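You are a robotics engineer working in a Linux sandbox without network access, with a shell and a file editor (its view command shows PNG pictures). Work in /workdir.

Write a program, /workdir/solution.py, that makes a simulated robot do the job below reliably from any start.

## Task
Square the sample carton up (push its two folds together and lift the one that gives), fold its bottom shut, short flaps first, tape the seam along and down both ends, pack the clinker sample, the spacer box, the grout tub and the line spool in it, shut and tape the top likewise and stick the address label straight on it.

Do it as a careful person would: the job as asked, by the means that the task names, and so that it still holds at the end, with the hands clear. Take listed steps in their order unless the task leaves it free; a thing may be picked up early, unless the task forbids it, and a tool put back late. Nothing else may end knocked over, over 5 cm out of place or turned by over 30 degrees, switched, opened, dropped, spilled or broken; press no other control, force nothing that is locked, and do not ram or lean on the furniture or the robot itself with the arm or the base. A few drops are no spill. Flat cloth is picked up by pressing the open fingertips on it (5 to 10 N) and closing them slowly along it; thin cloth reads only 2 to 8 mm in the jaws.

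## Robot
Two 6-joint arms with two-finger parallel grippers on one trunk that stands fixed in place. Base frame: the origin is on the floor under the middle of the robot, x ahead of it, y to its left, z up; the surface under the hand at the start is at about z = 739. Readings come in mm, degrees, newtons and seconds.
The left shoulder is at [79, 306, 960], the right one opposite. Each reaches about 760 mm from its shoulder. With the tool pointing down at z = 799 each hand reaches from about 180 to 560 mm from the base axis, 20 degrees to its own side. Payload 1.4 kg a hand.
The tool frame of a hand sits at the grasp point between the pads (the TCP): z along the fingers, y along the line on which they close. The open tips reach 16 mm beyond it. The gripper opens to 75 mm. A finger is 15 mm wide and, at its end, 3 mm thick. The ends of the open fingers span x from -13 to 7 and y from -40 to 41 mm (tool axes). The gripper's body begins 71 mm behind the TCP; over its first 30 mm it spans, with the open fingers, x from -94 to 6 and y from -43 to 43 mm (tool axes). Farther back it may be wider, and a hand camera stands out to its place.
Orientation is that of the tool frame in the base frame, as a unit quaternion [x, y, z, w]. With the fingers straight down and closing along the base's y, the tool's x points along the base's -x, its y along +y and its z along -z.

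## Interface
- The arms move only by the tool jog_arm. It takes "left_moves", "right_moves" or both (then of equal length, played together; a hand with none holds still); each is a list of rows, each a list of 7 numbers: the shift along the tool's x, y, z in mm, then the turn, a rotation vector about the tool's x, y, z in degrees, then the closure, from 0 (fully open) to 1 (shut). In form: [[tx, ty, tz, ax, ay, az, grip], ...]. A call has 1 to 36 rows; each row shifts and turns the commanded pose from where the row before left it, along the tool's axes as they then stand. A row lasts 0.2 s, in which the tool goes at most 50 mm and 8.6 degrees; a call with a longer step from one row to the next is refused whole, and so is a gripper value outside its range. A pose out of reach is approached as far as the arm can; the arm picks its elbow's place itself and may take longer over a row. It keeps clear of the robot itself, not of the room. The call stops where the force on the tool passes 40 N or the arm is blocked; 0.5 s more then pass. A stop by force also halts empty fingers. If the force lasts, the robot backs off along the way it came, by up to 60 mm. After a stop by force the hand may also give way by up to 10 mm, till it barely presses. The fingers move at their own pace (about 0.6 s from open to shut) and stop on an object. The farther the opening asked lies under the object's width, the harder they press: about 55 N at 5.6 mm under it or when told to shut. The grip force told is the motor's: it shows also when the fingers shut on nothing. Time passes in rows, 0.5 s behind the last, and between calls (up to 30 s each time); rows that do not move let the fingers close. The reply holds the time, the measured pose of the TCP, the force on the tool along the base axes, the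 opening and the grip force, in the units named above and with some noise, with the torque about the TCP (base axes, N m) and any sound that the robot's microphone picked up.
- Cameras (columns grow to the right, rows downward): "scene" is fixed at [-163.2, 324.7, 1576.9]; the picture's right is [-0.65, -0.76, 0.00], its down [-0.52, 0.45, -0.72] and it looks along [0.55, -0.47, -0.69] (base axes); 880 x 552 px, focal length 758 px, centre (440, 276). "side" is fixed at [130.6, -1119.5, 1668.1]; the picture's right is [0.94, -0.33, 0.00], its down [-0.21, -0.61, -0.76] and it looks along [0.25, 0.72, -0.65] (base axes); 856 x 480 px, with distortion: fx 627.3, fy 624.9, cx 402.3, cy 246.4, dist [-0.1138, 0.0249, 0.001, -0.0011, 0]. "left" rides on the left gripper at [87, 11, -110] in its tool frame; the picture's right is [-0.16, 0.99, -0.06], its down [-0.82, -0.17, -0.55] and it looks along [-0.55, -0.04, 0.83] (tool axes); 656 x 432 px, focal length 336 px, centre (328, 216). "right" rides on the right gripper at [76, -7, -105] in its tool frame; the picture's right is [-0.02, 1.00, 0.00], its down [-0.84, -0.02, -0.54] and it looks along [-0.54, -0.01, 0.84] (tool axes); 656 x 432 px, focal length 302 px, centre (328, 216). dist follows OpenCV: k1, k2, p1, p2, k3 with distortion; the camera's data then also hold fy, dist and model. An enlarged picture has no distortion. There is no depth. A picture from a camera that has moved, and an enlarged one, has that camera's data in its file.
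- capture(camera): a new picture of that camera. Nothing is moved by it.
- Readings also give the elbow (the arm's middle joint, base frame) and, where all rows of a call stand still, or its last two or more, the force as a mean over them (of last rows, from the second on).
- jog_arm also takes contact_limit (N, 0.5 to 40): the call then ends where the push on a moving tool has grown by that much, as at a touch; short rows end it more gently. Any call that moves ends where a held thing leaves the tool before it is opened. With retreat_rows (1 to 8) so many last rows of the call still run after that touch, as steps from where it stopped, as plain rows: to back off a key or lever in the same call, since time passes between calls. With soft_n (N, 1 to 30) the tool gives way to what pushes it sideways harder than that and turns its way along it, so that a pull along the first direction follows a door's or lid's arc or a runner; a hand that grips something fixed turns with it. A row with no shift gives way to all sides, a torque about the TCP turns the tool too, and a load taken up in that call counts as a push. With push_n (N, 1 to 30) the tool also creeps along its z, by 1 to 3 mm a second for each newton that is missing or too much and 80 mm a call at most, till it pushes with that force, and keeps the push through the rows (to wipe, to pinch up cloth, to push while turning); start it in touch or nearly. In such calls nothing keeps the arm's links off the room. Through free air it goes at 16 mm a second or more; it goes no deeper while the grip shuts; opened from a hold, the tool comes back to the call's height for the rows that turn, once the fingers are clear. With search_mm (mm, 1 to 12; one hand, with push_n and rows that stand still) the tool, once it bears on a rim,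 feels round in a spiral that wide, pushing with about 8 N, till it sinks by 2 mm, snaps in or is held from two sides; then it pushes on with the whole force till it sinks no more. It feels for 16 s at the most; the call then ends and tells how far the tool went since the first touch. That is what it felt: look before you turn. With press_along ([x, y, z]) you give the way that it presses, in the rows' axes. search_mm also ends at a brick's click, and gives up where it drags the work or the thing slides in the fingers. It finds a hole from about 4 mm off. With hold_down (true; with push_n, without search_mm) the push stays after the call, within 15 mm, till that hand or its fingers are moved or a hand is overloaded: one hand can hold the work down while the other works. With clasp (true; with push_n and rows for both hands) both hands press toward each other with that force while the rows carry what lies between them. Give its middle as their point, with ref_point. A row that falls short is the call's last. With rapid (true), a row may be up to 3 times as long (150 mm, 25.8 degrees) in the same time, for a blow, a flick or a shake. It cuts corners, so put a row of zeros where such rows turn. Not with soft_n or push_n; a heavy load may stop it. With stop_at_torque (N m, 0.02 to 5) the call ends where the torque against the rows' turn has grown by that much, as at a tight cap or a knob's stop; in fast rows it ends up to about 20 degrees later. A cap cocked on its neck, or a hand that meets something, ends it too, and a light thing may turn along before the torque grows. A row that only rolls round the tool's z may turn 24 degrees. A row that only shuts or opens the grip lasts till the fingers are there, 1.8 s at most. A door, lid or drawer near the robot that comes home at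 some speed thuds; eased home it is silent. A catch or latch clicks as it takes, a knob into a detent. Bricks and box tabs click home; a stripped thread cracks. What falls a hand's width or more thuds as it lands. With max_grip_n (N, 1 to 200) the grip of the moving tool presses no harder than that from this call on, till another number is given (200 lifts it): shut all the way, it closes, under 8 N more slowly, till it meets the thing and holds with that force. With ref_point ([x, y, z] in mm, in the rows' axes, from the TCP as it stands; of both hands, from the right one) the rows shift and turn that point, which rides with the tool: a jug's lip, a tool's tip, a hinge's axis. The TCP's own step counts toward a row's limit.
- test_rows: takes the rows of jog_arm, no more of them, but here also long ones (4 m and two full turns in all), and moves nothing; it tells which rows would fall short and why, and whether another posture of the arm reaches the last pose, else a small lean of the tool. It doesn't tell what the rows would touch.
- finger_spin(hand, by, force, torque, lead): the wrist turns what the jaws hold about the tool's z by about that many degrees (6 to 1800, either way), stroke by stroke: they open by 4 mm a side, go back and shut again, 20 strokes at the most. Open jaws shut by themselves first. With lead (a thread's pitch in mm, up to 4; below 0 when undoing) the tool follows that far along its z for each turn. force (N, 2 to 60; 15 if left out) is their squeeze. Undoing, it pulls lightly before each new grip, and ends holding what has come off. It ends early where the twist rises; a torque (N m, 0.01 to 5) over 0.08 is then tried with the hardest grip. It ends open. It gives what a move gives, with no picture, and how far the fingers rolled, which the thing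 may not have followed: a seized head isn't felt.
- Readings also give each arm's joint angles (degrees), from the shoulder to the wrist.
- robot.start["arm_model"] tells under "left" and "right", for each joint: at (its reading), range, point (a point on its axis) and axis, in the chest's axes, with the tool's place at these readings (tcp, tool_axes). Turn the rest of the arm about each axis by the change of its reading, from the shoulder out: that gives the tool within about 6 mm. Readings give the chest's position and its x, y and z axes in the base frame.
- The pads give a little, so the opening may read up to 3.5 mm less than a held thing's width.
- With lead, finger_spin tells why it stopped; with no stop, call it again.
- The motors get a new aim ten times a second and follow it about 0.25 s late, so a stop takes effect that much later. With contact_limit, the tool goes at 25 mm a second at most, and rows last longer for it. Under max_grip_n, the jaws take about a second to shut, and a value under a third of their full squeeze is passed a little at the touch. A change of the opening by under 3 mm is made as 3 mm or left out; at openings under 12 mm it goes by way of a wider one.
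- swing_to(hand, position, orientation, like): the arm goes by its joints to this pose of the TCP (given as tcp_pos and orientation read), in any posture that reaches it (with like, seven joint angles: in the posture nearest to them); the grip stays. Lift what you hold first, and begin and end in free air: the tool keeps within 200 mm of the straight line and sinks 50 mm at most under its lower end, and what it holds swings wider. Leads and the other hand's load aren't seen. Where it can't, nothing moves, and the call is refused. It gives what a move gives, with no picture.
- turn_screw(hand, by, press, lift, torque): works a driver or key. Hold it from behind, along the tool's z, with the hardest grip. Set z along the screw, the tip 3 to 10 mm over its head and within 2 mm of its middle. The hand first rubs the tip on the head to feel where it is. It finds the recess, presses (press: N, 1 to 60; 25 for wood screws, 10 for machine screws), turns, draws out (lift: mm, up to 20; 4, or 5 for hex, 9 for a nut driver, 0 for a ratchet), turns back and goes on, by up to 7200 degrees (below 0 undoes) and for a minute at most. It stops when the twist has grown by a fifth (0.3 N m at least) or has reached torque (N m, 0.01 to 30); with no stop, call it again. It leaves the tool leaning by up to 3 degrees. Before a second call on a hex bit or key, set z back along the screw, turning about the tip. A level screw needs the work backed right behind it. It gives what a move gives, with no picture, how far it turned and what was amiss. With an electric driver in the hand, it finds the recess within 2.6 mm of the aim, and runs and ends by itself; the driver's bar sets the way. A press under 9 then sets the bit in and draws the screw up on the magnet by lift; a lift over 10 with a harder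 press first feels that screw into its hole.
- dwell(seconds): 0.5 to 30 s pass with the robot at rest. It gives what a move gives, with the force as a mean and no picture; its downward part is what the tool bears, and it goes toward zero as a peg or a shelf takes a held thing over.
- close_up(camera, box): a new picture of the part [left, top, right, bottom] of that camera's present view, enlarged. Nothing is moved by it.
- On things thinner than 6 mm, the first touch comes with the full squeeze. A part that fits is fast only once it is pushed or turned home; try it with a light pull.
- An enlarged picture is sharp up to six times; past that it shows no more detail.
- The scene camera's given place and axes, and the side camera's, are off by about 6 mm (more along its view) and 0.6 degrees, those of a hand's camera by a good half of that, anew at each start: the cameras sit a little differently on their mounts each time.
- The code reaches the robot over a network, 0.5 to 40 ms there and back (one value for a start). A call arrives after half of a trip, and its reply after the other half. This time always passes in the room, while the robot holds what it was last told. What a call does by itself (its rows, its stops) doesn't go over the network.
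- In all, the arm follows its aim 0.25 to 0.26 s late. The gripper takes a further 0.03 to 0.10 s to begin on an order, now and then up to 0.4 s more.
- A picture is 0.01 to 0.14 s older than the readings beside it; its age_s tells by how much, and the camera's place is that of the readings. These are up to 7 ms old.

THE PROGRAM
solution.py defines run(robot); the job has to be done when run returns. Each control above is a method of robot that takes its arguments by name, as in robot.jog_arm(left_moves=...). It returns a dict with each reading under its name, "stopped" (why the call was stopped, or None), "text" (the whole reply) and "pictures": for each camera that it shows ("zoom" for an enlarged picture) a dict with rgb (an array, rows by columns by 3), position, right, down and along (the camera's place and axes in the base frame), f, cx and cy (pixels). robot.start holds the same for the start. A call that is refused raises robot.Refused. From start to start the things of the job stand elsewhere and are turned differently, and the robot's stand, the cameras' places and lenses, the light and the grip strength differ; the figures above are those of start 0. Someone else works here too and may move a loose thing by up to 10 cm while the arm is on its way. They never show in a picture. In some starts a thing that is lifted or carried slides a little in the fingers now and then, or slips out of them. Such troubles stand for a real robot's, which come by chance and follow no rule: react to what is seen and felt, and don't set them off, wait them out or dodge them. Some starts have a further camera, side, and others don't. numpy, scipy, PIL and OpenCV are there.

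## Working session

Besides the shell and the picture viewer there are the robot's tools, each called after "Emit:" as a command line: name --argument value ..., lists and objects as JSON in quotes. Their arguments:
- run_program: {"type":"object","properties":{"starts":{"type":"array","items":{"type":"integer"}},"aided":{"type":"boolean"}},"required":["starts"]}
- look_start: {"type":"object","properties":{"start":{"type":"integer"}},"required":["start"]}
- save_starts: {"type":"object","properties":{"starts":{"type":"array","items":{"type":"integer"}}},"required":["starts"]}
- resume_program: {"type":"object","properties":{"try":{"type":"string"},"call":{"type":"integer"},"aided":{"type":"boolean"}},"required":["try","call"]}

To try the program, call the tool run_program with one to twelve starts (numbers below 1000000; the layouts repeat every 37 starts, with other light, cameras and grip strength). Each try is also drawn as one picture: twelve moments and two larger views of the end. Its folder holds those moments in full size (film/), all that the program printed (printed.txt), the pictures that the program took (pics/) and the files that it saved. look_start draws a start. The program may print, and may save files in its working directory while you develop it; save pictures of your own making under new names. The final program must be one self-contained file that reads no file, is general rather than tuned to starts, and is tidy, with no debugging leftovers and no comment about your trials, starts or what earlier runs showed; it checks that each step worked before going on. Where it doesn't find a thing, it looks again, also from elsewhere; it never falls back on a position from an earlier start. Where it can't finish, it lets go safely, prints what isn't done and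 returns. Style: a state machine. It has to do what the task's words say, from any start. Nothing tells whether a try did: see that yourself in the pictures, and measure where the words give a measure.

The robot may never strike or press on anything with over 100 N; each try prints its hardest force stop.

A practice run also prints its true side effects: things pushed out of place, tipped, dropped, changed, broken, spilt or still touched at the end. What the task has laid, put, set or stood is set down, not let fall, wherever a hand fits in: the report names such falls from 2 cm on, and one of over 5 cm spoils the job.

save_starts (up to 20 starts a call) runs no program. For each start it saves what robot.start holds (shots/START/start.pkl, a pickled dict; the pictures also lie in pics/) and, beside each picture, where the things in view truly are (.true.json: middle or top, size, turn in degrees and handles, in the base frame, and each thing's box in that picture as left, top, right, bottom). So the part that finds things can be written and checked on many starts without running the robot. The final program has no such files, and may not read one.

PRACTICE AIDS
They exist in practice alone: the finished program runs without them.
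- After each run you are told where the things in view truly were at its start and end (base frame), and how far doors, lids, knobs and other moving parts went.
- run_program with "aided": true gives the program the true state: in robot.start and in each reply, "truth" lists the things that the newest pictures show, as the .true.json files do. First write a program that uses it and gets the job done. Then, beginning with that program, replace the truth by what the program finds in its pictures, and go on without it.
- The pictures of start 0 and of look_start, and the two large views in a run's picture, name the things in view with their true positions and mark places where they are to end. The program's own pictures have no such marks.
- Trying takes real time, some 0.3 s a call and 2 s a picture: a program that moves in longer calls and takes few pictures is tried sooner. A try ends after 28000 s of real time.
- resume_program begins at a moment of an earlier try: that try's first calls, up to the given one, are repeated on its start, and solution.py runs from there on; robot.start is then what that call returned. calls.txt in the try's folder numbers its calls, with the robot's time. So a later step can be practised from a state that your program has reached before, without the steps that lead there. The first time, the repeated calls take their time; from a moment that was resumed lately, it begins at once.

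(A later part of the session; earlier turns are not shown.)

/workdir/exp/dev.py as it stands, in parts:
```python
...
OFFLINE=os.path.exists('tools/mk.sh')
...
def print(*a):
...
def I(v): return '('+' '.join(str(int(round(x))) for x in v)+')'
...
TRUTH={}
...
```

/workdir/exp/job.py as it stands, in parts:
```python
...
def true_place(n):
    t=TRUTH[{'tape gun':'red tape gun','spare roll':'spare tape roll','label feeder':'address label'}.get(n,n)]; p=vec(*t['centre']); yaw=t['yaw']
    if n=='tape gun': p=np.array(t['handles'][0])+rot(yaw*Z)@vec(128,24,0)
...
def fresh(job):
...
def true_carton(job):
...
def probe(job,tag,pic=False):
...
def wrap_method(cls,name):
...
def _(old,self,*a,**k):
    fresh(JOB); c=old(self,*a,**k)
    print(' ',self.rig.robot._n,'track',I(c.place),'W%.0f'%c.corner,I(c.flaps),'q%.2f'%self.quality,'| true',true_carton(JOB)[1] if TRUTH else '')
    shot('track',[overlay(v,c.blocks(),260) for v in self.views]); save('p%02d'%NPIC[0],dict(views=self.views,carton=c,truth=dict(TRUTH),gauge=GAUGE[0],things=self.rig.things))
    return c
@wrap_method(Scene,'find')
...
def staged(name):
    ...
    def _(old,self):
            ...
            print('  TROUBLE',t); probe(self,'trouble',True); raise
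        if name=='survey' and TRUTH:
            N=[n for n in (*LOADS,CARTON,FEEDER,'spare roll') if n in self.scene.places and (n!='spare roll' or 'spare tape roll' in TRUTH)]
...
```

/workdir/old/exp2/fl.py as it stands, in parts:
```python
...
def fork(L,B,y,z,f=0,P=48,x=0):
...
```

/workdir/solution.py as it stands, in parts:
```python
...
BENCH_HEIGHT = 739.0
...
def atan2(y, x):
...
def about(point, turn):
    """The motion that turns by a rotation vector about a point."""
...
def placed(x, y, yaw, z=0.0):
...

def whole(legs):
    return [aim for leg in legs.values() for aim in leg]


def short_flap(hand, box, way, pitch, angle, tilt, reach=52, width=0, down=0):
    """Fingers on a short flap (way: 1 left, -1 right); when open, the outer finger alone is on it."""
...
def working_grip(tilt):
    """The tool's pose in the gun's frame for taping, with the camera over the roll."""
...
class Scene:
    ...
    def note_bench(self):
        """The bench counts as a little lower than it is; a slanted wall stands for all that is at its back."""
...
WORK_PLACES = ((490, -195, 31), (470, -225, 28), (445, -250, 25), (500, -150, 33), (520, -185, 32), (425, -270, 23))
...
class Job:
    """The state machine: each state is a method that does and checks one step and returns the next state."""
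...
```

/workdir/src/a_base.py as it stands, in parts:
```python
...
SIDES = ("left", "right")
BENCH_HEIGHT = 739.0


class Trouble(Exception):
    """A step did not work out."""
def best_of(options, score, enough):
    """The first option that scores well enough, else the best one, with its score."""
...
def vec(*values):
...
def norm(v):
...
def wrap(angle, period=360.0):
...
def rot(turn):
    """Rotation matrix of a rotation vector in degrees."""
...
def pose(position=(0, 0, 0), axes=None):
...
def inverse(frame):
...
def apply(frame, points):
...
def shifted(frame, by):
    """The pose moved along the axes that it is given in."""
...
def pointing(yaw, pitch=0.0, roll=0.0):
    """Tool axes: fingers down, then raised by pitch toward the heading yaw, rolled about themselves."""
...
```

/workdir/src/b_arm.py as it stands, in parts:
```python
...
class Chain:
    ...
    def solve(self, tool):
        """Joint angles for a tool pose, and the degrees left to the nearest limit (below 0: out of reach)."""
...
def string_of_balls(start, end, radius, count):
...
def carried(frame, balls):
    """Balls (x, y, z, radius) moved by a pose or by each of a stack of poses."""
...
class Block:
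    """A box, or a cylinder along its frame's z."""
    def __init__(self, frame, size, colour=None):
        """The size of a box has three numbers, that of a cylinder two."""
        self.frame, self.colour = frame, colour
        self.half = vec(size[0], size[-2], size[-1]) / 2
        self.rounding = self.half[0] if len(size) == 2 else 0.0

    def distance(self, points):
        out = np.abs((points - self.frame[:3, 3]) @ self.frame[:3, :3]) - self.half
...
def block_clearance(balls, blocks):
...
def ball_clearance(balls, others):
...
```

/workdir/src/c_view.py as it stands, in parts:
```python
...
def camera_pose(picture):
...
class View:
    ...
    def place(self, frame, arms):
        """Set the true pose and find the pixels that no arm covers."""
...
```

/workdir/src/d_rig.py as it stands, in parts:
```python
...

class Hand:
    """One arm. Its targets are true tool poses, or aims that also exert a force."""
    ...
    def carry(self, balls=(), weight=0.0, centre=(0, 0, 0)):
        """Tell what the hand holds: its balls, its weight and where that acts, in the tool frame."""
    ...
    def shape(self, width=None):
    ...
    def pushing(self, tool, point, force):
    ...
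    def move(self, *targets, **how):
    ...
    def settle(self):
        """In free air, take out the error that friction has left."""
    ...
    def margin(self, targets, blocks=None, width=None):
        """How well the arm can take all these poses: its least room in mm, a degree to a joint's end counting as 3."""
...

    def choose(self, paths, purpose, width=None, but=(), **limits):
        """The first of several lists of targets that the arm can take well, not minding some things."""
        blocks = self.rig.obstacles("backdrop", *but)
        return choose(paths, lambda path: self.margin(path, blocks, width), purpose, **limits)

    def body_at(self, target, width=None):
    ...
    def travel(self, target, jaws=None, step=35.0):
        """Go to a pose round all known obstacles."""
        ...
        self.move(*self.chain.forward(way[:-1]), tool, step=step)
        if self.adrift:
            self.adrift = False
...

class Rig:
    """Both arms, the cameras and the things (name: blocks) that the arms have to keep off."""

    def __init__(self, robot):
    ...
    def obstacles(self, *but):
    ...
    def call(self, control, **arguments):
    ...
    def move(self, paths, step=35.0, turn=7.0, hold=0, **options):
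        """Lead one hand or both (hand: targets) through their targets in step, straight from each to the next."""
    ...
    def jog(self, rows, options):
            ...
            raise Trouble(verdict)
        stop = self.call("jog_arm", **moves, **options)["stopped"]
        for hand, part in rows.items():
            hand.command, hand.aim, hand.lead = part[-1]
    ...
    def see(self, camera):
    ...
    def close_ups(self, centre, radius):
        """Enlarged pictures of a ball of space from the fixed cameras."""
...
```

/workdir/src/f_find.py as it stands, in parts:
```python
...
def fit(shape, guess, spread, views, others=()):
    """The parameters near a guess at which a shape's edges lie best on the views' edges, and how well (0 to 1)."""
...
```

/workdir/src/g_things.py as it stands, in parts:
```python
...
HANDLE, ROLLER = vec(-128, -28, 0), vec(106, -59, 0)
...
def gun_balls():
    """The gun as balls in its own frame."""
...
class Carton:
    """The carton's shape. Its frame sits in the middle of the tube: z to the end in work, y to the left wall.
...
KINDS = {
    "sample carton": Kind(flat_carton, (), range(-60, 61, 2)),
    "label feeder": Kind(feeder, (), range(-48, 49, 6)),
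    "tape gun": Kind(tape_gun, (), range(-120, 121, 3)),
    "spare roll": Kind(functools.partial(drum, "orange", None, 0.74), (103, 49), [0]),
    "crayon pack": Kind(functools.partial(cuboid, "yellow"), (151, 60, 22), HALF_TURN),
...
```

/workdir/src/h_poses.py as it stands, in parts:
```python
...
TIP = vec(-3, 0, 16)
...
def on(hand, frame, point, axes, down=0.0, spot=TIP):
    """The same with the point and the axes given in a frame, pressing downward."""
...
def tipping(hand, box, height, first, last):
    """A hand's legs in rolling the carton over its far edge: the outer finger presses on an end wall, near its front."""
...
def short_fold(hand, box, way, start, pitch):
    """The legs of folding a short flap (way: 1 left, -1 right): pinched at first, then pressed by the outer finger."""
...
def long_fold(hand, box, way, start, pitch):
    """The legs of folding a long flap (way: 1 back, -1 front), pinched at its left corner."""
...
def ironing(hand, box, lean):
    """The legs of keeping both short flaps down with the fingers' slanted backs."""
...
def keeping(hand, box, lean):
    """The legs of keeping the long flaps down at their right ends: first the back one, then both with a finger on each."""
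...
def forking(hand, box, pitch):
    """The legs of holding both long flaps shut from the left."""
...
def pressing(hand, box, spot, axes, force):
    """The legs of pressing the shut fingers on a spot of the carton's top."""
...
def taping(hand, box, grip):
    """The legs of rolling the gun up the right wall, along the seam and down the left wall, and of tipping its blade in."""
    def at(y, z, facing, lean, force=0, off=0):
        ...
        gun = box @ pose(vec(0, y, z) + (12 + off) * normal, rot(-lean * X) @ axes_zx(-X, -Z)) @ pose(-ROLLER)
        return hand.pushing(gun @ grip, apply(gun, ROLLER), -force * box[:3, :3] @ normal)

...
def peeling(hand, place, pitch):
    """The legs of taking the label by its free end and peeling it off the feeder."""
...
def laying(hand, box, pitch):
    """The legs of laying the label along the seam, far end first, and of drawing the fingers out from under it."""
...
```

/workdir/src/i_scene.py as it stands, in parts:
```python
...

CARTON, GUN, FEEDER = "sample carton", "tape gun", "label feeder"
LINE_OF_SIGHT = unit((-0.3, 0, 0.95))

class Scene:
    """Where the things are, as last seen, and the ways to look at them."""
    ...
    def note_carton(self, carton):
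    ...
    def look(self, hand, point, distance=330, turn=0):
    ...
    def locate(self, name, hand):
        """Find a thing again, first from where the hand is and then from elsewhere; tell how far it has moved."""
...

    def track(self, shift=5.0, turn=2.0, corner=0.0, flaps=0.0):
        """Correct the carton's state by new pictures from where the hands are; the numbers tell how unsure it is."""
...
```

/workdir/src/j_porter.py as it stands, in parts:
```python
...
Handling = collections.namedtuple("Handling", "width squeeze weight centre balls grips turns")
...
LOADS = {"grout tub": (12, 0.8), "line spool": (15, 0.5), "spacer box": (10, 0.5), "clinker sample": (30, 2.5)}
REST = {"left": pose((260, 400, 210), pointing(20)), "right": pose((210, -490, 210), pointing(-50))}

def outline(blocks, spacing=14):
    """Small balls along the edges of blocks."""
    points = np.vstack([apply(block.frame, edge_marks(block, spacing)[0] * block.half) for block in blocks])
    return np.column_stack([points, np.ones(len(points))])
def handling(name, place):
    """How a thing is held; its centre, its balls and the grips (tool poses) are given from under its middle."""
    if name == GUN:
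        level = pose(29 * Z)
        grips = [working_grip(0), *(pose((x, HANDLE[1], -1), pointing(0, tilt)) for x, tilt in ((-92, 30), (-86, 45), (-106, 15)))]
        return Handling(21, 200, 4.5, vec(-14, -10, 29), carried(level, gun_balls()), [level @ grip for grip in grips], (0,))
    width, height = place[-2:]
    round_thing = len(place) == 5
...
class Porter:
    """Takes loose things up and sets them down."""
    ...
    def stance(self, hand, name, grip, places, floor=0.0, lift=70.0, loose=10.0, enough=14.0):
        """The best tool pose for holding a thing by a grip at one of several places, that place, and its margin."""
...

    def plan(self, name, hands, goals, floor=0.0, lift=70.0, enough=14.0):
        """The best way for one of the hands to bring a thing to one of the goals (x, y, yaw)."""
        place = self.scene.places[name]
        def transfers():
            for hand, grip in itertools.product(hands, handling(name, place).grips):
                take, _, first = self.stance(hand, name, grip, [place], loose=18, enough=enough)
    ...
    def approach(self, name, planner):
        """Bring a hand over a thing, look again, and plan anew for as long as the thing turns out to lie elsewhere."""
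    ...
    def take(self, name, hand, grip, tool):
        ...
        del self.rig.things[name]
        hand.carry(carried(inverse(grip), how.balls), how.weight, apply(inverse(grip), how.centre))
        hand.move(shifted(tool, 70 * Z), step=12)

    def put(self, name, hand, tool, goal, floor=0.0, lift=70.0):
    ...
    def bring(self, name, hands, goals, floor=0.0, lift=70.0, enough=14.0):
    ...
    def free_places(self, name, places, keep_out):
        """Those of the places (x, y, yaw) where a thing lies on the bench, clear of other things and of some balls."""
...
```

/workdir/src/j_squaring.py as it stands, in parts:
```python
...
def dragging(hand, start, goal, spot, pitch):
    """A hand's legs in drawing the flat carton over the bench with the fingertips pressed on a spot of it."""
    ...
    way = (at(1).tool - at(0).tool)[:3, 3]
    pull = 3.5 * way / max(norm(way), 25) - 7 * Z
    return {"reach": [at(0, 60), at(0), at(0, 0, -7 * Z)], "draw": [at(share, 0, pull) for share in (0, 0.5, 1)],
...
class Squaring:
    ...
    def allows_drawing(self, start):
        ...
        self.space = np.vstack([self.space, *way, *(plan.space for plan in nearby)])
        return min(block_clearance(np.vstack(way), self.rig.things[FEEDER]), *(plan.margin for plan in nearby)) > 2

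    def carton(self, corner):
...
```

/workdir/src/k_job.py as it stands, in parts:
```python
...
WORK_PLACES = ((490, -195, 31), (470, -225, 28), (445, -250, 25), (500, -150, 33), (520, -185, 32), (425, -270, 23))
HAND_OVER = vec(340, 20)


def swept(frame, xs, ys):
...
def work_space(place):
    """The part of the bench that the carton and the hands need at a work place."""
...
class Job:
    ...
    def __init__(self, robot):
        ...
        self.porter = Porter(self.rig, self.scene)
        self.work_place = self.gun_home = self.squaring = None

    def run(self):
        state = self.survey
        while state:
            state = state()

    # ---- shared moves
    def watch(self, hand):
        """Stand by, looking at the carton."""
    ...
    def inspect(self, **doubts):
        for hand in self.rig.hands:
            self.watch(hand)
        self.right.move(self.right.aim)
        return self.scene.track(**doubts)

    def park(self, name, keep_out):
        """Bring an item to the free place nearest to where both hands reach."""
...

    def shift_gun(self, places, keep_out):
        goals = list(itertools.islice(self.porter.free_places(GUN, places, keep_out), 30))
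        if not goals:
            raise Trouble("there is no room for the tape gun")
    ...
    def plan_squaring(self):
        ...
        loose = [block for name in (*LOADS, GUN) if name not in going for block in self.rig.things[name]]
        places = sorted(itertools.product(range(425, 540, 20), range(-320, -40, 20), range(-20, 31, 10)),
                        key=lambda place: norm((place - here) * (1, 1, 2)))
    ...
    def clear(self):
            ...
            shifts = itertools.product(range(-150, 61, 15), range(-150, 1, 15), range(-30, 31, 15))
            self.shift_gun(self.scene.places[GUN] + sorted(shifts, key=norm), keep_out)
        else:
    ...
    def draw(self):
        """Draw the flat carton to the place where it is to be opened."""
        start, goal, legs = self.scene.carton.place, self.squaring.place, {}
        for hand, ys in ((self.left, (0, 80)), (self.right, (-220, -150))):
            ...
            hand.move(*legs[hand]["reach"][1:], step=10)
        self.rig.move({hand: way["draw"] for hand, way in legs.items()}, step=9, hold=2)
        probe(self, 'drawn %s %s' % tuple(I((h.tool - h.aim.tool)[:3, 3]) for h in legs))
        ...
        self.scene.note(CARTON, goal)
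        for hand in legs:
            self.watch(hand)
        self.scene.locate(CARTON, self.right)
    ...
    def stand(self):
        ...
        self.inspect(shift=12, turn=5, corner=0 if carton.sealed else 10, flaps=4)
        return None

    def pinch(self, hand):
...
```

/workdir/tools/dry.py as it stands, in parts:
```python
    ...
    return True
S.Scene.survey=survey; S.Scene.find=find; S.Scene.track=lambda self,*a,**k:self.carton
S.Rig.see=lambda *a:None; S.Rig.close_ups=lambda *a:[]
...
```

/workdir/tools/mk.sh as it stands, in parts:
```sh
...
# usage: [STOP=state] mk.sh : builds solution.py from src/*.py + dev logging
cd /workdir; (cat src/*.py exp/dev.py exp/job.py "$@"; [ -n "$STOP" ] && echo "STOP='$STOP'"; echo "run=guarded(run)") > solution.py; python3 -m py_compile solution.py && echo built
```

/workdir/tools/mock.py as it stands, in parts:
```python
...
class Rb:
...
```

```bash
cd /workdir && python3 - <<'E'
def sub(p,a,b,n=1):
    s=open(p).read(); assert a in s,(p,a); open(p,'w').write(s.replace(a,b) if n==0 else s.replace(a,b,n))
p='src/d_rig.py'
sub(p,'''class Hand:''','''def whole(legs):
    return [aim for leg in legs.values() for aim in leg]


class Hand:''')
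sub(p,'''    def choose(self, paths, purpose, width=None, but=(), **limits):
        """The first of several lists of targets that the arm can take well, not minding some things."""
        blocks = self.rig.obstacles("backdrop", *but)
        return choose(paths, lambda path: self.margin(path, blocks, width), purpose, **limits)
''','''    def choose(self, ways, purpose, width=0):
        """The first of several ways (name of a leg: its targets) of working on the carton that the arm can take well."""
        blocks = self.rig.obstacles("backdrop", CARTON)
        return choose(ways, lambda legs: self.margin(whole(legs), blocks, width), purpose)
''')
sub(p,'''        stop = self.call("jog_arm", **moves, **options)["stopped"]
''','''        reply = self.call("jog_arm", **moves, **options)
        stop = reply["stopped"] or next((key for key in reply if "out of reach" in key), None)
''')
sub(p,'''            if self.adrift''' if 0 else '''

class Rig:''','''
    def reach(self, targets, jaws):
        """Travel to the first target and go on straight, coming to rest exactly on the last."""
        self.travel(targets[0], jaws)
        self.move(*targets[1:], step=12)
        self.settle()


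class Rig:''')
sub('src/a_base.py','BENCH_HEIGHT = 739.0\n','BENCH_HEIGHT = 739.0\nCARTON, GUN, FEEDER = "sample carton", "tape gun", "label feeder"\n')
sub('src/i_scene.py','CARTON, GUN, FEEDER = "sample carton", "tape gun", "label feeder"\n','')
sub('src/b_arm.py','''        self.frame, self.colour = frame, colour
''','''        self.frame, self.size, self.colour = frame, size, colour
''')
sub('src/b_arm.py','''    def distance(self, points):''','''    def moved(self, motion):
        return Block(motion @ self.frame, self.size, self.colour)

    def distance(self, points):''')
p='src/i_scene.py'
s=open(p).read(); s=s[:s.index('    def track(')]+'''    def glance(self, centre, radius):
        """New pictures from where the hands are and from the fixed cameras."""
        return [*(self.rig.see(side) for side in SIDES), *self.rig.close_ups(centre, radius)]

    def track(self, shift=6.0, turn=2.5, corner=0.0, flaps=0.0):
        """Correct the carton's state by new pictures, the numbers telling how unsure it is; tell whether it was found."""
        old = self.carton
        views, others = self.glance(old.frame[:3, 3], 260), self.rig.obstacles("bench", "backdrop", CARTON)
        guess, spread = vec(*old.place, old.corner, *old.flaps), vec(shift, shift, turn, corner, *np.broadcast_to(flaps, 4))

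        def carton_at(x, y, yaw, angle, *angles):
            return Carton(x, y, yaw, old.lying, old.sealed, angle, angles)

        def fitted(start, doubt):
            return fit(lambda *state: carton_at(*state).blocks(), start, doubt, views, others)

        state, quality = fitted(guess, spread)
        if quality < 0.38:
            starts = (guess + np.pad(offset, (0, 6)) for offset in itertools.product(range(-90, 91, 45), repeat=2))
            rough = max((fitted(start, np.pad((16, 16, 8), (0, 5))) for start in starts), key=lambda result: result[1])
            state, quality = max((state, quality), fitted(rough[0], spread), key=lambda result: result[1])
        self.views, self.quality = views, quality
        if quality > 0.28:
            self.note_carton(carton_at(*state))
        return quality > 0.28

    def expect(self, flaps):
        old = self.carton
        self.note_carton(Carton(*old.place, old.lying, old.sealed, old.corner, flaps))
'''; open(p,'w').write(s)
p='src/j_porter.py'
sub(p,'''

def outline(''','''WORKING_GRIPS = [pose((-86, HANDLE[1], 28), pointing(0, tilt, 180)) for tilt in (0, 10, 20)]
CARRYING_GRIPS = [pose((x, HANDLE[1], 28), pointing(0, tilt)) for x, tilt in ((-92, 30), (-86, 45), (-106, 15))]


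def outline(''')
sub(p,'''        level = pose(29 * Z)
        grips = [working_grip(0), *(pose((x, HANDLE[1], -1), pointing(0, tilt)) for x, tilt in ((-92, 30), (-86, 45), (-106, 15)))]
        return Handling(21, 200, 4.5, vec(-14, -10, 29), carried(level, gun_balls()), [level @ grip for grip in grips], (0,))
''','''        return Handling(21, 200, 4.5, vec(-14, -10, 29), carried(pose(29 * Z), gun_balls()), WORKING_GRIPS[:1] + CARRYING_GRIPS, (0,))
''')
sub(p,'''lift=70.0, enough=14.0):
        """The best way for''','''lift=70.0, enough=14.0, grips=None):
        """The best way for''')
sub(p,"itertools.product(hands, handling(name, place).grips)","itertools.product(hands, grips or handling(name, place).grips)")
sub(p,'''        hand.carry(carried(inverse(grip), how.balls), how.weight, apply(inverse(grip), how.centre))
        hand.move(shifted(tool, 70 * Z), step=12)
''','''        self.hold(name, hand, grip)
        hand.move(shifted(tool, 70 * Z), step=12)

    def hold(self, name, hand, grip):
        how = handling(name, self.scene.places[name])
        hand.carry(carried(inverse(grip), how.balls), how.weight, apply(inverse(grip), how.centre))

    def true_grip(self, name, hand, grip):
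        """The grip as the cameras show it, for a thing may slide in the fingers."""
        blocks, tool = KINDS[name].shape(0, 0, 0, *self.scene.places[name][3:]), hand.tool

        def slid(*slip):
            return grip @ pose(slip[:3], rot(slip[3:]))

        hand.carry()
        views = self.scene.glance((tool @ inverse(grip))[:3, 3], 200)
        slip, quality = fit(lambda *slip: [block.moved(tool @ inverse(slid(*slip))) for block in blocks],
                            np.zeros(6), (6, 1, 4, 0.5, 4, 0.5), views, self.rig.obstacles("bench", "backdrop"))
        print('  slip', slip, quality); self.views = views
        grip = slid(*slip) if quality > 0.3 else grip
        self.hold(name, hand, grip)
        return grip
''')
sub('src/h_poses.py',"return hand.pushing(gun @ grip,","return hand.pushing(gun @ shifted(grip, -29 * Z),")
p='src/j_squaring.py'
sub(p,'''        return min(block_clearance(np.vstack(way), self.rig.things[FEEDER]), *(plan.margin for plan in nearby)) > 2
''','''        room = min(block_clearance(np.vstack(way), self.rig.things[FEEDER]), *(plan.margin for plan in nearby))
        return room > 2 and bool(self.drawing(start, GUN, *LOADS))

    def drawing(self, start, *but):
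        """Each hand's legs in drawing the carton here; one hand alone can shift it but not turn it."""
        blocks, (left, right) = self.rig.obstacles("backdrop", CARTON, *but), self.rig.hands
        teams = [{left: (80, 30), right: (-150, -210)}, {right: (-80, -110, -50)}]
        for team in teams[:1 + (abs(self.place[2] - start[2]) < 4)]:
            best = {hand: best_of((dragging(hand, start, self.place, (x, y), pitch)
                                   for pitch in (15, 30) for x in (0, -45, -105) for y in ys),
                                  lambda legs: hand.margin(whole(legs), blocks, 0), 8) for hand, ys in team.items()}
            if all(margin > 2 for _, margin in best.values()):
                return {hand: legs for hand, (legs, _) in best.items()}
        return {}
''')
sub(p,"pull = 3.5 * way / max(norm(way), 25) - 7 * Z","pull = 3 * way / max(norm(way), 25) - 7 * Z")
p='src/k_job.py'
sub(p,"range(-20, 31, 10)),","(here[2], *range(-20, 31, 10))),")
s=open(p).read()
a=s.index('        start, goal, legs = self.scene.carton.place'); b=s.index('        self.rig.move({hand: way["draw"]')
s=s[:a]+'''        goal, legs = self.squaring.place, self.squaring.drawing(self.scene.carton.place)
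        if not legs:
            raise Trouble("there is no room to draw the carton")
        for hand, way in legs.items():
            hand.travel(way["reach"][0], 0)
            hand.move(*way["reach"][1:], step=10)
'''+s[b:]
s=s.replace('''        for hand in legs:
            self.watch(hand)''','''        for hand in self.rig.hands:
            self.watch(hand)''')
s=s.replace('''        return self.scene.track(**doubts)
''','''        return self.follow(**doubts)

    def follow(self, **doubts):
        if not self.scene.track(**doubts):
            raise Trouble("the carton is not as expected")
        return self.scene.carton
''')
s=s.replace('''    def shift_gun(self, places, keep_out):
        goals = list(itertools.islice(self.porter.free_places(GUN, places, keep_out), 30))
''','''    def shift_gun(self, places):
        goals = list(itertools.islice(places, 30))
''').replace("self.shift_gun(self.scene.places[GUN] + sorted(shifts, key=norm), keep_out)","self.shift_gun(self.porter.free_places(GUN, self.scene.places[GUN] + sorted(shifts, key=norm), keep_out))")
s=s.replace("self.work_place = self.gun_home = self.squaring = None","self.work_place = self.gun_home = self.squaring = self.fork = self.gun = None\n        self.packed = []")
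s=s.replace("HAND_OVER = vec(340, 20)\n",'''HAND_OVER = vec(340, 20)
SLOTS = {"grout tub": (30, 68), "line spool": (-30, -68), "spacer box": (35, -30), "clinker sample": (-35, 30)}
''')
s=s[:s.index('        return None\n')]+'''        return self.pack if carton.sealed else self.ready_gun

    def pinch(self, hand):
        hand.grip(0, hold=3)
        if not 1.2 < hand.width < 6:
            raise Trouble(f"the {hand.side} hand did not get the flap")

    def gun_room(self, place):
        return max(self.porter.stance(self.right, GUN, grip, [place], loose=18)[2] for grip in WORKING_GRIPS)

    def ready_gun(self):
        """Turn the gun on the bench, if need be, so that the hand can take it the right way round."""
        here = self.scene.places[GUN]
        if self.gun_room(here) > 8:
            return self.fold_short
        shifts = itertools.product(range(-150, 61, 30), range(-150, 91, 30), range(0, 131, 10))
        places = self.porter.free_places(GUN, here + sorted(shifts, key=norm), work_space(self.work_place))
        self.shift_gun(place for place in places if self.gun_room(place) > 14 and self.gun_room(place - 6 * Z) > 14)
        return self.ready_gun

    def fold_short(self):
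        """Fold a short flap that still stands, so far down that it stays low; the carton is drawn to its place by it."""
        hand, carton = self.right, self.inspect(flaps=4)
        if carton.flaps[:2].min() > 58:
            return self.fold_long
        k = int(carton.flaps[1] <= 58)
        placed_well = Carton(*self.work_place, False, carton.sealed, carton.corner, carton.flaps)
        ways = ([short_fold(hand, box, 1 - 2 * k, carton.flaps[k], pitch) for box in (carton.frame, placed_well.frame)]
                for pitch in (20, 30, 10, 40))
        legs = hand.choose(({**there, "reach": here["reach"], "draw": there["reach"][1:]} for here, there in ways), "fold a short flap", 60)
        hand.reach(legs["reach"], 60)
        self.pinch(hand)
        hand.move(*legs["draw"], step=10, turn=4)
        hand.move(*legs["fold"], step=8, turn=5)
        hand.jaws = 60
        hand.move(*legs["open"], step=12, hold=2)
        hand.move(*legs["press"], step=8, hold=10)
        probe(self, 'pressed')
        hand.move(*legs["leave"], step=12)
        self.scene.note_carton(placed_well)
        self.scene.expect(np.where(np.arange(4) == k, 70, carton.flaps))
        return self.fold_short

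    def fold_long(self):
        """Fold the long flaps, the hands taking turns at keeping down what is shut, till the left one holds all."""
        left, right = self.rig.hands
        carton = self.scene.carton
        back, front = (left.choose((long_fold(left, carton.frame, way, carton.flaps[k], pitch) for pitch in (72, 78, 84, 90)),
                                   "fold a long flap", 40) for way, k in ((1, 3), (-1, 2)))
        iron = right.choose((ironing(right, carton.frame, lean) for lean in (14, 20, 26, 32)), "keep the short flaps down")
        keep = right.choose((keeping(right, carton.frame, lean) for lean in (0, 8, 16, 24)), "keep the long flaps down", 45)
        self.fork = left.choose((forking(left, carton.frame, pitch) for pitch in (45, 52, 60)), "hold the long flaps", 49)
        left.reach(back["reach"], 40)
        self.pinch(left)
        right.travel(iron["reach"][0], 0)
        right.move(*iron["reach"][1:], step=12, hold=2)
        probe(self, 'iron')
        left.move(*back["begin"], step=8, turn=5, hold=2)
        probe(self, 'begun')
        right.move(*iron["leave"], step=20)
        left.move(*back["fold"], step=8, turn=5, hold=2)
        right.move(*keep["reach"], step=12)
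        probe(self, 'back')
        left.grip(12)
        left.move(*back["leave"], step=12)
        right.move(*keep["back"], step=8)
        self.scene.expect((90, 90, carton.flaps[2], 90))
        left.reach(front["reach"], 40)
        self.pinch(left)
        left.move(*front["begin"], *front["fold"], step=8, turn=5, hold=2)
        probe(self, 'front')
        right.move(*keep["lift"], step=10)
        right.jaws = 45
        right.move(*keep["spread"], step=8, hold=1)
        right.settle()
        right.move(*keep["both"], step=8, hold=1)
        probe(self, 'both')
        left.grip(12)
        left.move(*front["leave"], step=12)
        right.move(*keep["shut"], step=8, hold=1)
        probe(self, 'shut')
        self.scene.expect((90, 90, 90, 90))
        left.reach(self.fork["reach"], 49)
        for aim in self.fork["press"]:
            left.move(aim, step=10)
        right.move(*keep["leave"], step=12)
        self.watch(right)
        if self.follow(flaps=(0, 0, 6, 6)).flaps.min() < 72:
            raise Trouble("the long flaps are not shut")
        return self.tape

    def tape(self):
        """Tape the seam from the right wall to the left one; halfway the left hand makes room and holds a corner."""
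        left, right = self.rig.hands
        self.gun = self.porter.approach(GUN, lambda: self.porter.plan(GUN, [right], [self.scene.places[GUN]], grips=WORKING_GRIPS))
        self.porter.take(GUN, right, self.gun.grip, self.gun.take)
        right.travel(taping(right, self.scene.carton.frame, self.gun.grip)["reach"][0], step=25)
        right.settle()
        box = self.follow().frame
        legs = taping(right, box, self.porter.true_grip(GUN, right, self.gun.grip))
        arm = np.vstack([right.body_at(aim) for aim in legs["end"] + legs["cut"] + legs["leave"]])
        holds = (pressing(left, box, (68, y), pointing(yaw, pitch, roll), 19)
                 for y in (80, 100, 50) for pitch in (45, 55, 65) for yaw in (-140, -160, -120) for roll in (-90, -60, -120))
        hold = choose(holds, lambda way: min(left.margin(whole(way), self.rig.obstacles("backdrop", CARTON), 0),
                                             ball_clearance(left.body_at(way["press"][0], 0), arm)), "hold the carton for taping")
        right.move(*legs["reach"], step=15)
        right.settle()
        self.rig.heard = ""; LAST['h'] = 0
        right.move(*legs["stick"], step=8, hold=5)
        probe(self, 'stick')
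        right.move(*legs["climb"], step=6)
        probe(self, 'climb')
        right.move(*legs["begin"], step=6, turn=4)
        probe(self, 'begun', True)
        left.move(*self.fork["leave"], step=12)
        left.reach(hold["reach"], 0)
        for aim in hold["press"]:
            left.move(aim, step=10)
        probe(self, 'hold')
        right.move(*legs["end"], step=7, turn=4, hold=2)
        probe(self, 'end')
        for aim in legs["cut"]:
            if "snap" not in self.rig.heard:
                right.move(aim, step=8, turn=3, hold=2)
                probe(self, 'cut')
        right.move(*legs["leave"], step=15)
        left.move(*hold["leave"], step=12)
        left.travel(REST["left"])
        self.porter.put(GUN, right, self.gun.put, self.gun.goal)
        if self.inspect(flaps=(0, 0, 8, 8)).flaps.min() < 80:
            raise Trouble("the tape does not hold the flaps")
        return self.label if self.scene.carton.sealed else self.tip_over

    def tip_over(self):
        """Clasp the carton by its end walls and roll it onto its back."""
        carton, legs = self.scene.carton, {}
        leans = sorted(itertools.product((35, 50, 65, 80), (0, 10, 20, 30, 42)), key=lambda lean: lean[1] - lean[0])
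        for hand in self.rig.hands:
            legs[hand] = hand.choose((tipping(hand, carton.frame, 34, *lean) for lean in leans), "tip the carton over", 75)
            hand.reach(legs[hand]["reach"], 75)
        for leg in ("clasp", "roll", "leave"):
            self.rig.move({hand: way[leg] for hand, way in legs.items()}, step=9, turn=6, hold=2)
            probe(self, leg)
        middle = apply(carton.frame, (4, 0, 0))
        self.scene.note_carton(Carton(*middle[:2], carton.place[2], True, True, carton.corner))
        self.inspect(shift=12, turn=5, flaps=3)
        return self.stand

    def pack(self):
        """Put the next item into its place in the carton, by way of the middle of the bench if it is out of reach."""
        name = next((name for name in SLOTS if name not in self.packed), None)
        if name is None:
            return self.fold_short
        carton = self.scene.carton
        goals = [(*apply(carton.frame, (*SLOTS[name], 0))[:2], carton.place[2] + 90)]
        if self.porter.plan(name, self.rig.hands[::-1], goals, 8, 200, 7).margin < 2:
            self.park(name, work_space(carton.place))
            return self.pack
        self.porter.bring(name, self.rig.hands[::-1], goals, 8, 200, 7)
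        self.follow()
        self.packed.append(name)
        return self.pack

    def label(self):
        """Peel the label off the feeder, lay it along the seam and press it on."""
        left, right = self.rig.hands
        self.scene.look(left, vec(*self.scene.places[FEEDER][:2], 75), 280)
        self.scene.locate(FEEDER, left)
        blocks = self.rig.obstacles("backdrop", FEEDER)
        peel = choose((peeling(left, self.scene.places[FEEDER], pitch) for pitch in (72, 80, 64, 56, 48)),
                      lambda legs: left.margin(whole(legs), blocks, 26), "take the label")
        left.reach(peel["reach"], 26)
        left.grip(0, hold=3)
        left.move(*peel["peel"], step=6)
        probe(self, 'peeled')
        box = self.follow().frame
        lay = left.choose((laying(left, box, pitch) for pitch in (64, 58, 70)), "lay the label")
        left.carry(string_of_balls(30 * Z, 110 * Z, 35, 3))
        left.travel(lay["reach"][0], step=20)
        left.carry()
        left.settle()
        left.move(*lay["lay"], step=6)
        left.settle()
        probe(self, 'laid', True)
        axes = choose((pointing(yaw, pitch, roll) for pitch in (20, 35) for yaw in (50, 0, 90) for roll in (50, 0, -50)),
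                      lambda axes: right.margin(whole(pressing(right, box, (0, -20), axes, 12)), width=0, blocks=self.rig.obstacles("backdrop", CARTON)), "press the label")
        press = pressing(right, box, (0, -20), axes, 12)
        right.reach(press["reach"], 0)
        right.move(*press["press"], step=8)
        left.jaws = 15
        left.move(*lay["open"], hold=3)
        left.move(*lay["leave"], step=7)
        self.watch(left)
        right.move(*press["leave"], step=12)
        for y in range(-50, 51, 20):
            right.move(*whole(pressing(right, box, (0, y), axes, 6)), step=14)
        self.inspect()
        return self.tidy

    def tidy(self):
        """Put the gun back where it lay and take the hands away."""
        miss = self.scene.places[GUN] - self.gun_home
        if norm(miss[:2]) < 25 and abs(wrap(miss[2])) < 12:
            for hand in self.rig.hands:
                hand.travel(REST[hand.side])
            return None
        shifts = itertools.product(range(-20, 21, 10), range(-20, 21, 10), (0, -8, 8))
        self.shift_gun(iter(self.gun_home + sorted(shifts, key=norm)))
        return self.tidy
'''
open(p,'w').write(s)
p='exp/job.py'
sub(p,"    t=TRUTH[{'tape gun':'red tape gun','spare roll':'spare tape roll','label feeder':'address label'}.get(n,n)]; p","    t=TRUTH.get({'tape gun':'red tape gun','spare roll':'spare tape roll','label feeder':'address label'}.get(n,n))\n    if t is None: return np.zeros(3)\n    p")
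sub(p,"fresh(JOB); c=old(self,*a,**k)","fresh(JOB); ok=old(self,*a,**k); c=self.carton")
sub(p,"things=self.rig.things))\n    return c","things=self.rig.things))\n    return ok")
sub(p,"if name=='survey' and TRUTH:","if name=='survey' and TRUTH and not OFFLINE:")
s=open(p).read()+'''
_tr=[None]
@wrap_method(Rig,'jog')
def _(old,self,rows,options):
    try: old(self,rows,options)
    finally:
        if not OFFLINE:
            if _tr[0] is None: _tr[0]=open('trace.txt','w')
            f=sys._getframe(); N=[]
            while f: N+=[f.f_code.co_name]*(f.f_code.co_name not in('_','<lambda>','run','move','<module>')); f=f.f_back
            s=''; T={t['name']:t for t in self.last}; c=JOB.scene.carton; B=np.eye(4)
            if c is not None:
                B=c.frame
                if any(k.startswith('sample carton') for k in T):
                    fresh(JOB); TRUTH.update(T); s=true_carton(JOB)[1]
            H=[f"{h.side[0].upper()}{I(apply(inverse(B)@h.tool,TIP))}e{I((h.tool-p[-1][1].tool)[:3,3]@B[:3,:3])}f{I(h.force@B[:3,:3])}w{h.width:.1f}" for h,p in rows.items()]
            builtins.print(self.robot._n-1,'<'.join(N[:2]),*H,s,self.heard[LAST.get('t',0):],'|',*[I(h.joints)+I(h.model.solve(p[-1][0])[0]) for h,p in rows.items()],file=_tr[0],flush=True); LAST['t']=len(self.heard)
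'''
open(p,'w').write(s)
sub('tools/dry.py',"S.Scene.track=lambda self,*a,**k:self.carton","S.Scene.track=lambda self,*a,**k:True; S.Porter.true_grip=lambda s,n,h,g:g")
E
tools/mk.sh && time timeout 500 python3 tools/dry.py 2 13 18 23
```

```text
built
real	8m20.010s
user	0m0.271s
sys	0m0.045s
```

```bash
cd /workdir && pkill -f dry.py; python3 - <<'E'
def sub(p,a,b,n=1):
    s=open(p).read(); assert a in s,(p,a); open(p,'w').write(s.replace(a,b,n))
sub('src/k_job.py','''        state = self.survey
        while state:
            state = state()
''','''        state, visits = self.survey, collections.Counter()
        while state:
            visits[state] += 1
            if visits[state] > 12:
                raise Trouble("no progress")
            state = state()
''')
sub('src/k_job.py','''            self.park(name, work_space(carton.place))
''','''            if name in self.relayed:
                raise Trouble(f"no hand can get the {name} into the carton")
            self.relayed.append(name)
            self.park(name, work_space(carton.place))
''')
sub('src/k_job.py','self.packed = []','self.packed, self.relayed = [], []')
E
cat > tools/ed.py <<'E'
def sub(p,a,b,n=1):
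    import glob
    p=glob.glob('/workdir/src/%s*.py'%p)[0] if '/' not in p else p
    s=open(p).read(); assert a in s,(p,a); open(p,'w').write(s.replace(a,b) if n==0 else s.replace(a,b,n))
def between(p,a,b,new):
    import glob
    p=glob.glob('/workdir/src/%s*.py'%p)[0] if '/' not in p else p
    s=open(p).read(); i=s.index(a); j=s.index(b,i+1) if b else len(s); open(p,'w').write(s[:i]+new+s[j:])
E
tools/mk.sh && time timeout 300 python3 tools/dry.py 2 13
```

```text
built
2 n155 16s W1 (-19 7 -16) L:sam L:spo sq 0/35/0 0/16/-36 R:gun FAIL tape>travel>move>move><genexpr>>readings_for: the right hand cannot reach [ 588. -488.  347.]
13 n233 16s W1 sq 0/35/0 0/16/-36 R:gun R:gun R:tub L:spo FAIL pack: no hand can get the line spool into the carton
real	0m16.693s
user	0m31.687s
sys	0m0.159s
```

```bash
cd /workdir && cat > tools/kin.py <<'E'
import sys; sys.path[:0]=['/workdir/tools','/workdir']
from mock import *
from solution import *
OUT=[]; exec(open('/workdir/tools/dry_extra.py').read().split('def choose')[0])
r=Rb(2); job=Job(r); rig=job.rig; L,R=rig.hands
for h in rig.hands: h.chain.base=about(h.chain.foot-739*Z,-1*Y)@pose(-BENCH_HEIGHT*Z)
job.scene.edge=placed(250,-200,0); job.scene.note_bench()
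def mw(h,T,w,*but):
    T=whole(T) if isinstance(T,dict) else T; B=rig.obstacles('backdrop',*but); m=h.margin(T,B,w); return '%d %s'%(m,why(m,h,T,B,w))
E
cat > tmp/s3.py <<'E'
exec(open('tools/kin.py').read())
for W in WORK_PLACES:
  for sealed in (0,1):
    c=Carton(*W,False,sealed)
    print(W,sealed,*[mw(R,taping(R,c.frame,g),21)+' / '+mw(R,whole(taping(R,c.frame,g))[1:],21) for g in WORKING_GRIPS],sep=' | ')
SZ={'grout tub':(58,38),'spacer box':(86,52,35),'clinker sample':(124,56,25)}
for W in WORK_PLACES[::2]+WORK_PLACES[-1:]:
  c=Carton(*W,False,True); job.scene.note_carton(c)
  for n,slots in (('grout tub',((30,68),(-30,68),(30,-68),(-30,-68),(0,75),(0,-75))),('spacer box',((35,0),(35,-30),(35,30),(-35,0),(-35,-30),(-35,30)))):
    job.scene.places[n]=vec(0,0,0,*SZ[n]); s=''
    for slot in slots:
        g=[(*apply(c.frame,(*slot,0))[:2],W[2]+90)]
        res=[(job.porter.stance(R,n,G,g,8,200,enough=30),G) for G in handling(n,job.scene.places[n]).grips[:7]]
        (T,_,m),G=max(res,key=lambda x:x[0][2]); z=c.frame[:3,:3].T@T[:3,:3]
        s+=' | %s %s t%d l%d c%+d'%(I(slot),mw(R,[T,shifted(T,200*Z)],SZ[n][-2]+10).replace('r#','').replace('carton',''),atan2(z[1,2],-z[2,2]),atan2(z[0,2],-z[2,2]),np.sign(z[1,0]))
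    print(W,s)
E
python3 tmp/s3.py
```

```text
Traceback (most recent call last):
  File "/workdir/tmp/s3.py", line 5, in <module>
    print(W,sealed,*[mw(R,taping(R,c.frame,g),21)+' / '+mw(R,whole(taping(R,c.frame,g))[1:],21) for g in WORKING_GRIPS],sep=' | ')
    ~~~~~^^^^^^^^^^^^^^^^^^^^^^^^^^^^^^^^^^^^^^^^^^^^^^^^^^^^^^^^^^^^^^^^^^^^^^^^^^^^^^^^^^^^^^^^^^^^^^^^^^^^^^^^^^^^^^^^^^^^^^^^^
TypeError: print() got an unexpected keyword argument 'sep'
```

```bash
cd /workdir && sed -i "s/,sep=' | ')/)/" tmp/s3.py && python3 tmp/s3.py
```

```text
(490, -195, 31) 0 48 r#18/27:j3 / 48 r#17/26:j3 26 r#0/27:far / 79 r#0/26:j4 -153 r#0/27:far / 47 r#4/26:far
(490, -195, 31) 1 -103 r#18/27:j3 / -103 r#17/26:j3 24 r#18/27:motor-trunk / 24 r#17/26:motor-trunk -116 r#0/27:far / 38 r#17/26:motor-trunk
(470, -225, 28) 0 43 r#18/27:j3 / 43 r#17/26:j3 63 r#0/27:far / 73 r#0/26:j4 -141 r#0/27:far / 74 r#0/26:j4
(470, -225, 28) 1 -106 r#18/27:j3 / -106 r#17/26:j3 23 r#18/27:motor-trunk / 23 r#17/26:motor-trunk 23 r#0/27:far / 37 r#17/26:motor-trunk
(445, -250, 25) 0 40 r#22/27:arm-trunk / 40 r#21/26:arm-trunk 65 r#0/27:j4 / 67 r#0/26:j4 -128 r#0/27:far / 69 r#0/26:j4
(445, -250, 25) 1 -109 r#18/27:j3 / -109 r#17/26:j3 23 r#18/27:motor-trunk / 23 r#17/26:motor-trunk 35 r#18/27:cam-trunk / 35 r#17/26:cam-trunk
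(500, -150, 33) 0 58 r#18/27:j3 / 58 r#17/26:j3 34 r#0/27:far / 90 r#0/26:j4 -148 r#0/27:far / 55 r#4/26:far
(500, -150, 33) 1 6 r#18/27:arm-trunk / 6 r#17/26:arm-trunk 25 r#18/27:motor-trunk / 25 r#17/26:motor-trunk -112 r#0/27:far / 39 r#17/26:motor-trunk
(520, -185, 32) 0 52 r#18/27:j3 / 52 r#17/26:j3 -126 r#0/27:far / 84 r#0/26:j4 -174 r#0/27:far / -119 r#4/26:far
(520, -185, 32) 1 -100 r#18/27:j3 / -100 r#17/26:j3 32 r#18/27:arm-trunk / 32 r#17/26:arm-trunk -139 r#0/27:far / 47 r#17/26:motor-trunk
(425, -270, 23) 0 29 r#21/27:arm-trunk / 29 r#20/26:arm-trunk 59 r#0/27:j4 / 60 r#0/26:j4 -123 r#0/27:far / 65 r#0/26:j4
(425, -270, 23) 1 -111 r#18/27:j3 / -111 r#17/26:j3 20 r#22/27:arm-trunk / 20 r#21/26:arm-trunk 21 r#18/27:cam-trunk / 21 r#17/26:cam-trunk
(490, -195, 31)  | (30 68) 6 0/2:wrist- t31 l19 c+1 | (-30 68) 0 0/2:cam- t5 l5 c+1 | (30 -68) 3 0/2:cam- t0 l16 c-1 | (-30 -68) 2 0/2:cam- t-13 l8 c-1 | (0 75) 3 0/2:cam- t2 l7 c+1 | (0 -75) 5 0/2:wrist- t-35 l8 c-1
(490, -195, 31)  | (35 0) 5 0/2:cam- t0 l16 c-1 | (35 -30) 4 0/2:cam- t20 l15 c-1 | (35 30) 4 0/2:cam- t-20 l15 c+1 | (-35 0) -5 0/2:cam- t-30 l-8 c+1 | (-35 -30) -6 0/2:fing- t-20 l-7 c-1 | (-35 30) -4 0/2:cam- t-30 l-8 c+1
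(445, -250, 25)  | (30 68) 4 0/2:wrist- t31 l19 c+1 | (-30 68) 0 0/2:cam- t5 l5 c+1 | (30 -68) 3 0/2:cam- t0 l16 c-1 | (-30 -68) 0 0/2:fing- t0 l0 c-1 | (0 75) 3 0/2:cam- t2 l7 c+1 | (0 -75) 5 0/2:wrist- t-35 l7 c-1
(445, -250, 25)  | (35 0) 5 0/2:cam- t0 l16 c-1 | (35 -30) 4 0/2:cam- t20 l16 c-1 | (35 30) 4 0/2:cam- t-20 l16 c+1 | (-35 0) -2 0/2:fing- t0 l-8 c-1 | (-35 -30) -2 0/2:fing- t-20 l-7 c+1 | (-35 30) -2 0/2:fing- t-20 l-7 c+1
(520, -185, 32)  | (30 68) 6 0/2:wrist- t31 l19 c+1 | (-30 68) 0 0/2:cam- t5 l5 c+1 | (30 -68) 3 0/2:cam- t0 l16 c-1 | (-30 -68) 2 0/2:cam- t-13 l8 c-1 | (0 75) 3 0/2:cam- t2 l7 c+1 | (0 -75) 5 0/2:wrist- t-35 l7 c-1
(520, -185, 32)  | (35 0) 5 0/2:cam- t0 l16 c-1 | (35 -30) 4 0/2:cam- t21 l24 c-1 | (35 30) 4 0/2:cam- t-20 l15 c+1 | (-35 0) -9 0/2:fing- t-10 l0 c-1 | (-35 -30) -9 0/2:fing- t-10 l0 c-1 | (-35 30) -9 0/2:fing- t-29 l0 c+1
(425, -270, 23)  | (30 68) 3 0/2:wrist- t31 l19 c+1 | (-30 68) 0 0/2:cam- t5 l5 c+1 | (30 -68) 3 0/2:cam- t0 l16 c-1 | (-30 -68) 0 0/2:fing- t0 l0 c-1 | (0 75) 3 0/2:cam- t2 l7 c+1 | (0 -75) 5 0/2:wrist- t-35 l8 c-1
(425, -270, 23)  | (35 0) 5 0/2:cam- t0 l16 c-1 | (35 -30) 2 0/2:j5 t20 l16 c-1 | (35 30) 4 0/2:cam- t-20 l16 c+1 | (-35 0) -2 0/2:fing- t0 l-8 c-1 | (-35 -30) -2 0/2:fing- t-20 l-8 c+1 | (-35 30) -2 0/2:fing- t-20 l-8 c+1
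```

```bash
cd /workdir && cat > tmp/s4.py <<'E'
exec(open('tools/kin.py').read())
from scipy import optimize
print(R.camera[:3,3],R.chain.wrist_in_tool,R.chain.wrist_drop, R.chain.point[3]-apply(R.chain.tool,R.chain.wrist_in_tool))
C=np.array([inverse(pose(s['right_tcp_pos'],Rotation.from_quat(s['right_orientation']).as_matrix()))@camera_pose(s['pictures']['right']) for s in map(TR.start,range(37))])[:,:3,3]; print(C.min(0),C.max(0))
W=WORK_PLACES[1]; c=Carton(*W,False,True); job.scene.note_carton(c); B=rig.obstacles('backdrop','bench')
def best(x,y,h,free):
    out=(-99,)
    for s in (90,-90):
        def f(p):
            T=placed(*W)@pose((x,y,h),rot((s+p[2]*free)*Z)@rot(p[1]*np.sign(s)*X)@pointing(0,p[0],180)); return -R.margin([T],B,64)
        for t0 in (5,25,-20):
            o=optimize.minimize(f,(t0,5,0),method='Nelder-Mead',options=dict(initial_simplex=vec(t0,-5,0)+np.vstack([np.zeros(3),-8*np.eye(3)]),xatol=.5,fatol=.2,maxfev=90))
            out=max(out,(-o.fun,s//90,*o.x[:2+free]))
    return '%3d %s'%(out[0],I(out[1:]))
for h,free,ys in ((36,0,(-45,-20,0,20,45)),(50,0,(-45,-20,0,20,45)),(52,1,(-70,-35,0,35,70))):
    print('h',h,ys)
    for x in (40,20,0,-20,-35): print('%3d'%x,*['%-18s'%best(x,y,h,free) for y in ys])
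E
python3 tmp/s4.py
```

```text
[  83.   -14.8 -108.7] [ -44.     0.  -166.3] 74.00364759235003 [ 0.  0. 74.]
[  77.2  -14.8 -111.1] [  90.6   -2.3 -104.9]
h 36 (-45, -20, 0, 20, 45)
 40   1 (-1 -9 -17)      1 (1 -5 -30)       1 (1 0 -17)        1 (-1 -5 -30)      1 (1 -9 -17)    
 20  13 (-1 23 -22)     15 (-1 14 -17)     11 (-1 3 -16)       6 (-1 -10 -17)     6 (-1 -29 -16)  
  0  13 (-1 24 -11)     15 (-1 14 -10)     11 (-1 3 -11)       6 (-1 -10 -10)     6 (-1 -29 -9)   
-20   6 (1 -29 3)        6 (1 -10 3)        6 (1 0 3)          6 (-1 -10 2)       5 (-1 -29 2)    
-35   0 (1 -24 11)       0 (-1 -26 11)      0 (1 0 10)        -1 (-1 -15 9)       0 (-1 -37 12)   
h 50 (-45, -20, 0, 20, 45)
 40   1 (-1 -9 -17)      1 (1 -7 -31)       1 (1 0 -17)        1 (-1 -7 -31)      1 (1 -9 -17)    
 20  13 (-1 24 -23)     16 (-1 14 -19)     11 (-1 3 -17)       8 (1 11 -14)       6 (-1 -29 -16)  
  0  14 (-1 24 -11)     17 (-1 15 -8)      11 (1 3 -9)         8 (1 11 -17)       6 (-1 -29 -5)   
-20   6 (1 -29 5)        6 (1 -10 5)        8 (1 1 4)          6 (-1 -10 4)       6 (-1 -29 3)    
-35   1 (1 -25 13)       1 (1 -13 12)       0 (1 -3 11)        0 (1 -23 12)       0 (1 -13 11)    
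h 52 (-70, -35, 0, 35, 70)
 40   1 (-1 -17 -31 -9)   1 (1 -29 -15 8)    1 (-1 11 -30 6)    6 (1 25 1 -44)     3 (1 0 -25 -27) 
 20  14 (-1 34 -18 5)   18 (-1 21 -10 11)  11 (1 3 -11 0)      7 (1 19 -4 -24)    7 (1 31 2 -24)  
  0  15 (-1 33 -14 -1)  16 (-1 20 -9 2)    11 (1 3 -10 0)      5 (-1 -21 -9 0)    5 (1 3 -6 -6)   
-20   5 (-1 3 2 -9)      5 (1 -21 4 0)      8 (1 -1 3 13)      5 (1 14 -2 10)     5 (1 2 3 1)     
-35   4 (-1 1 3 -38)     3 (-1 -15 13 -37)   1 (1 -4 10 18)     1 (1 -15 12 -3)    0 (1 -11 12 3)  
```

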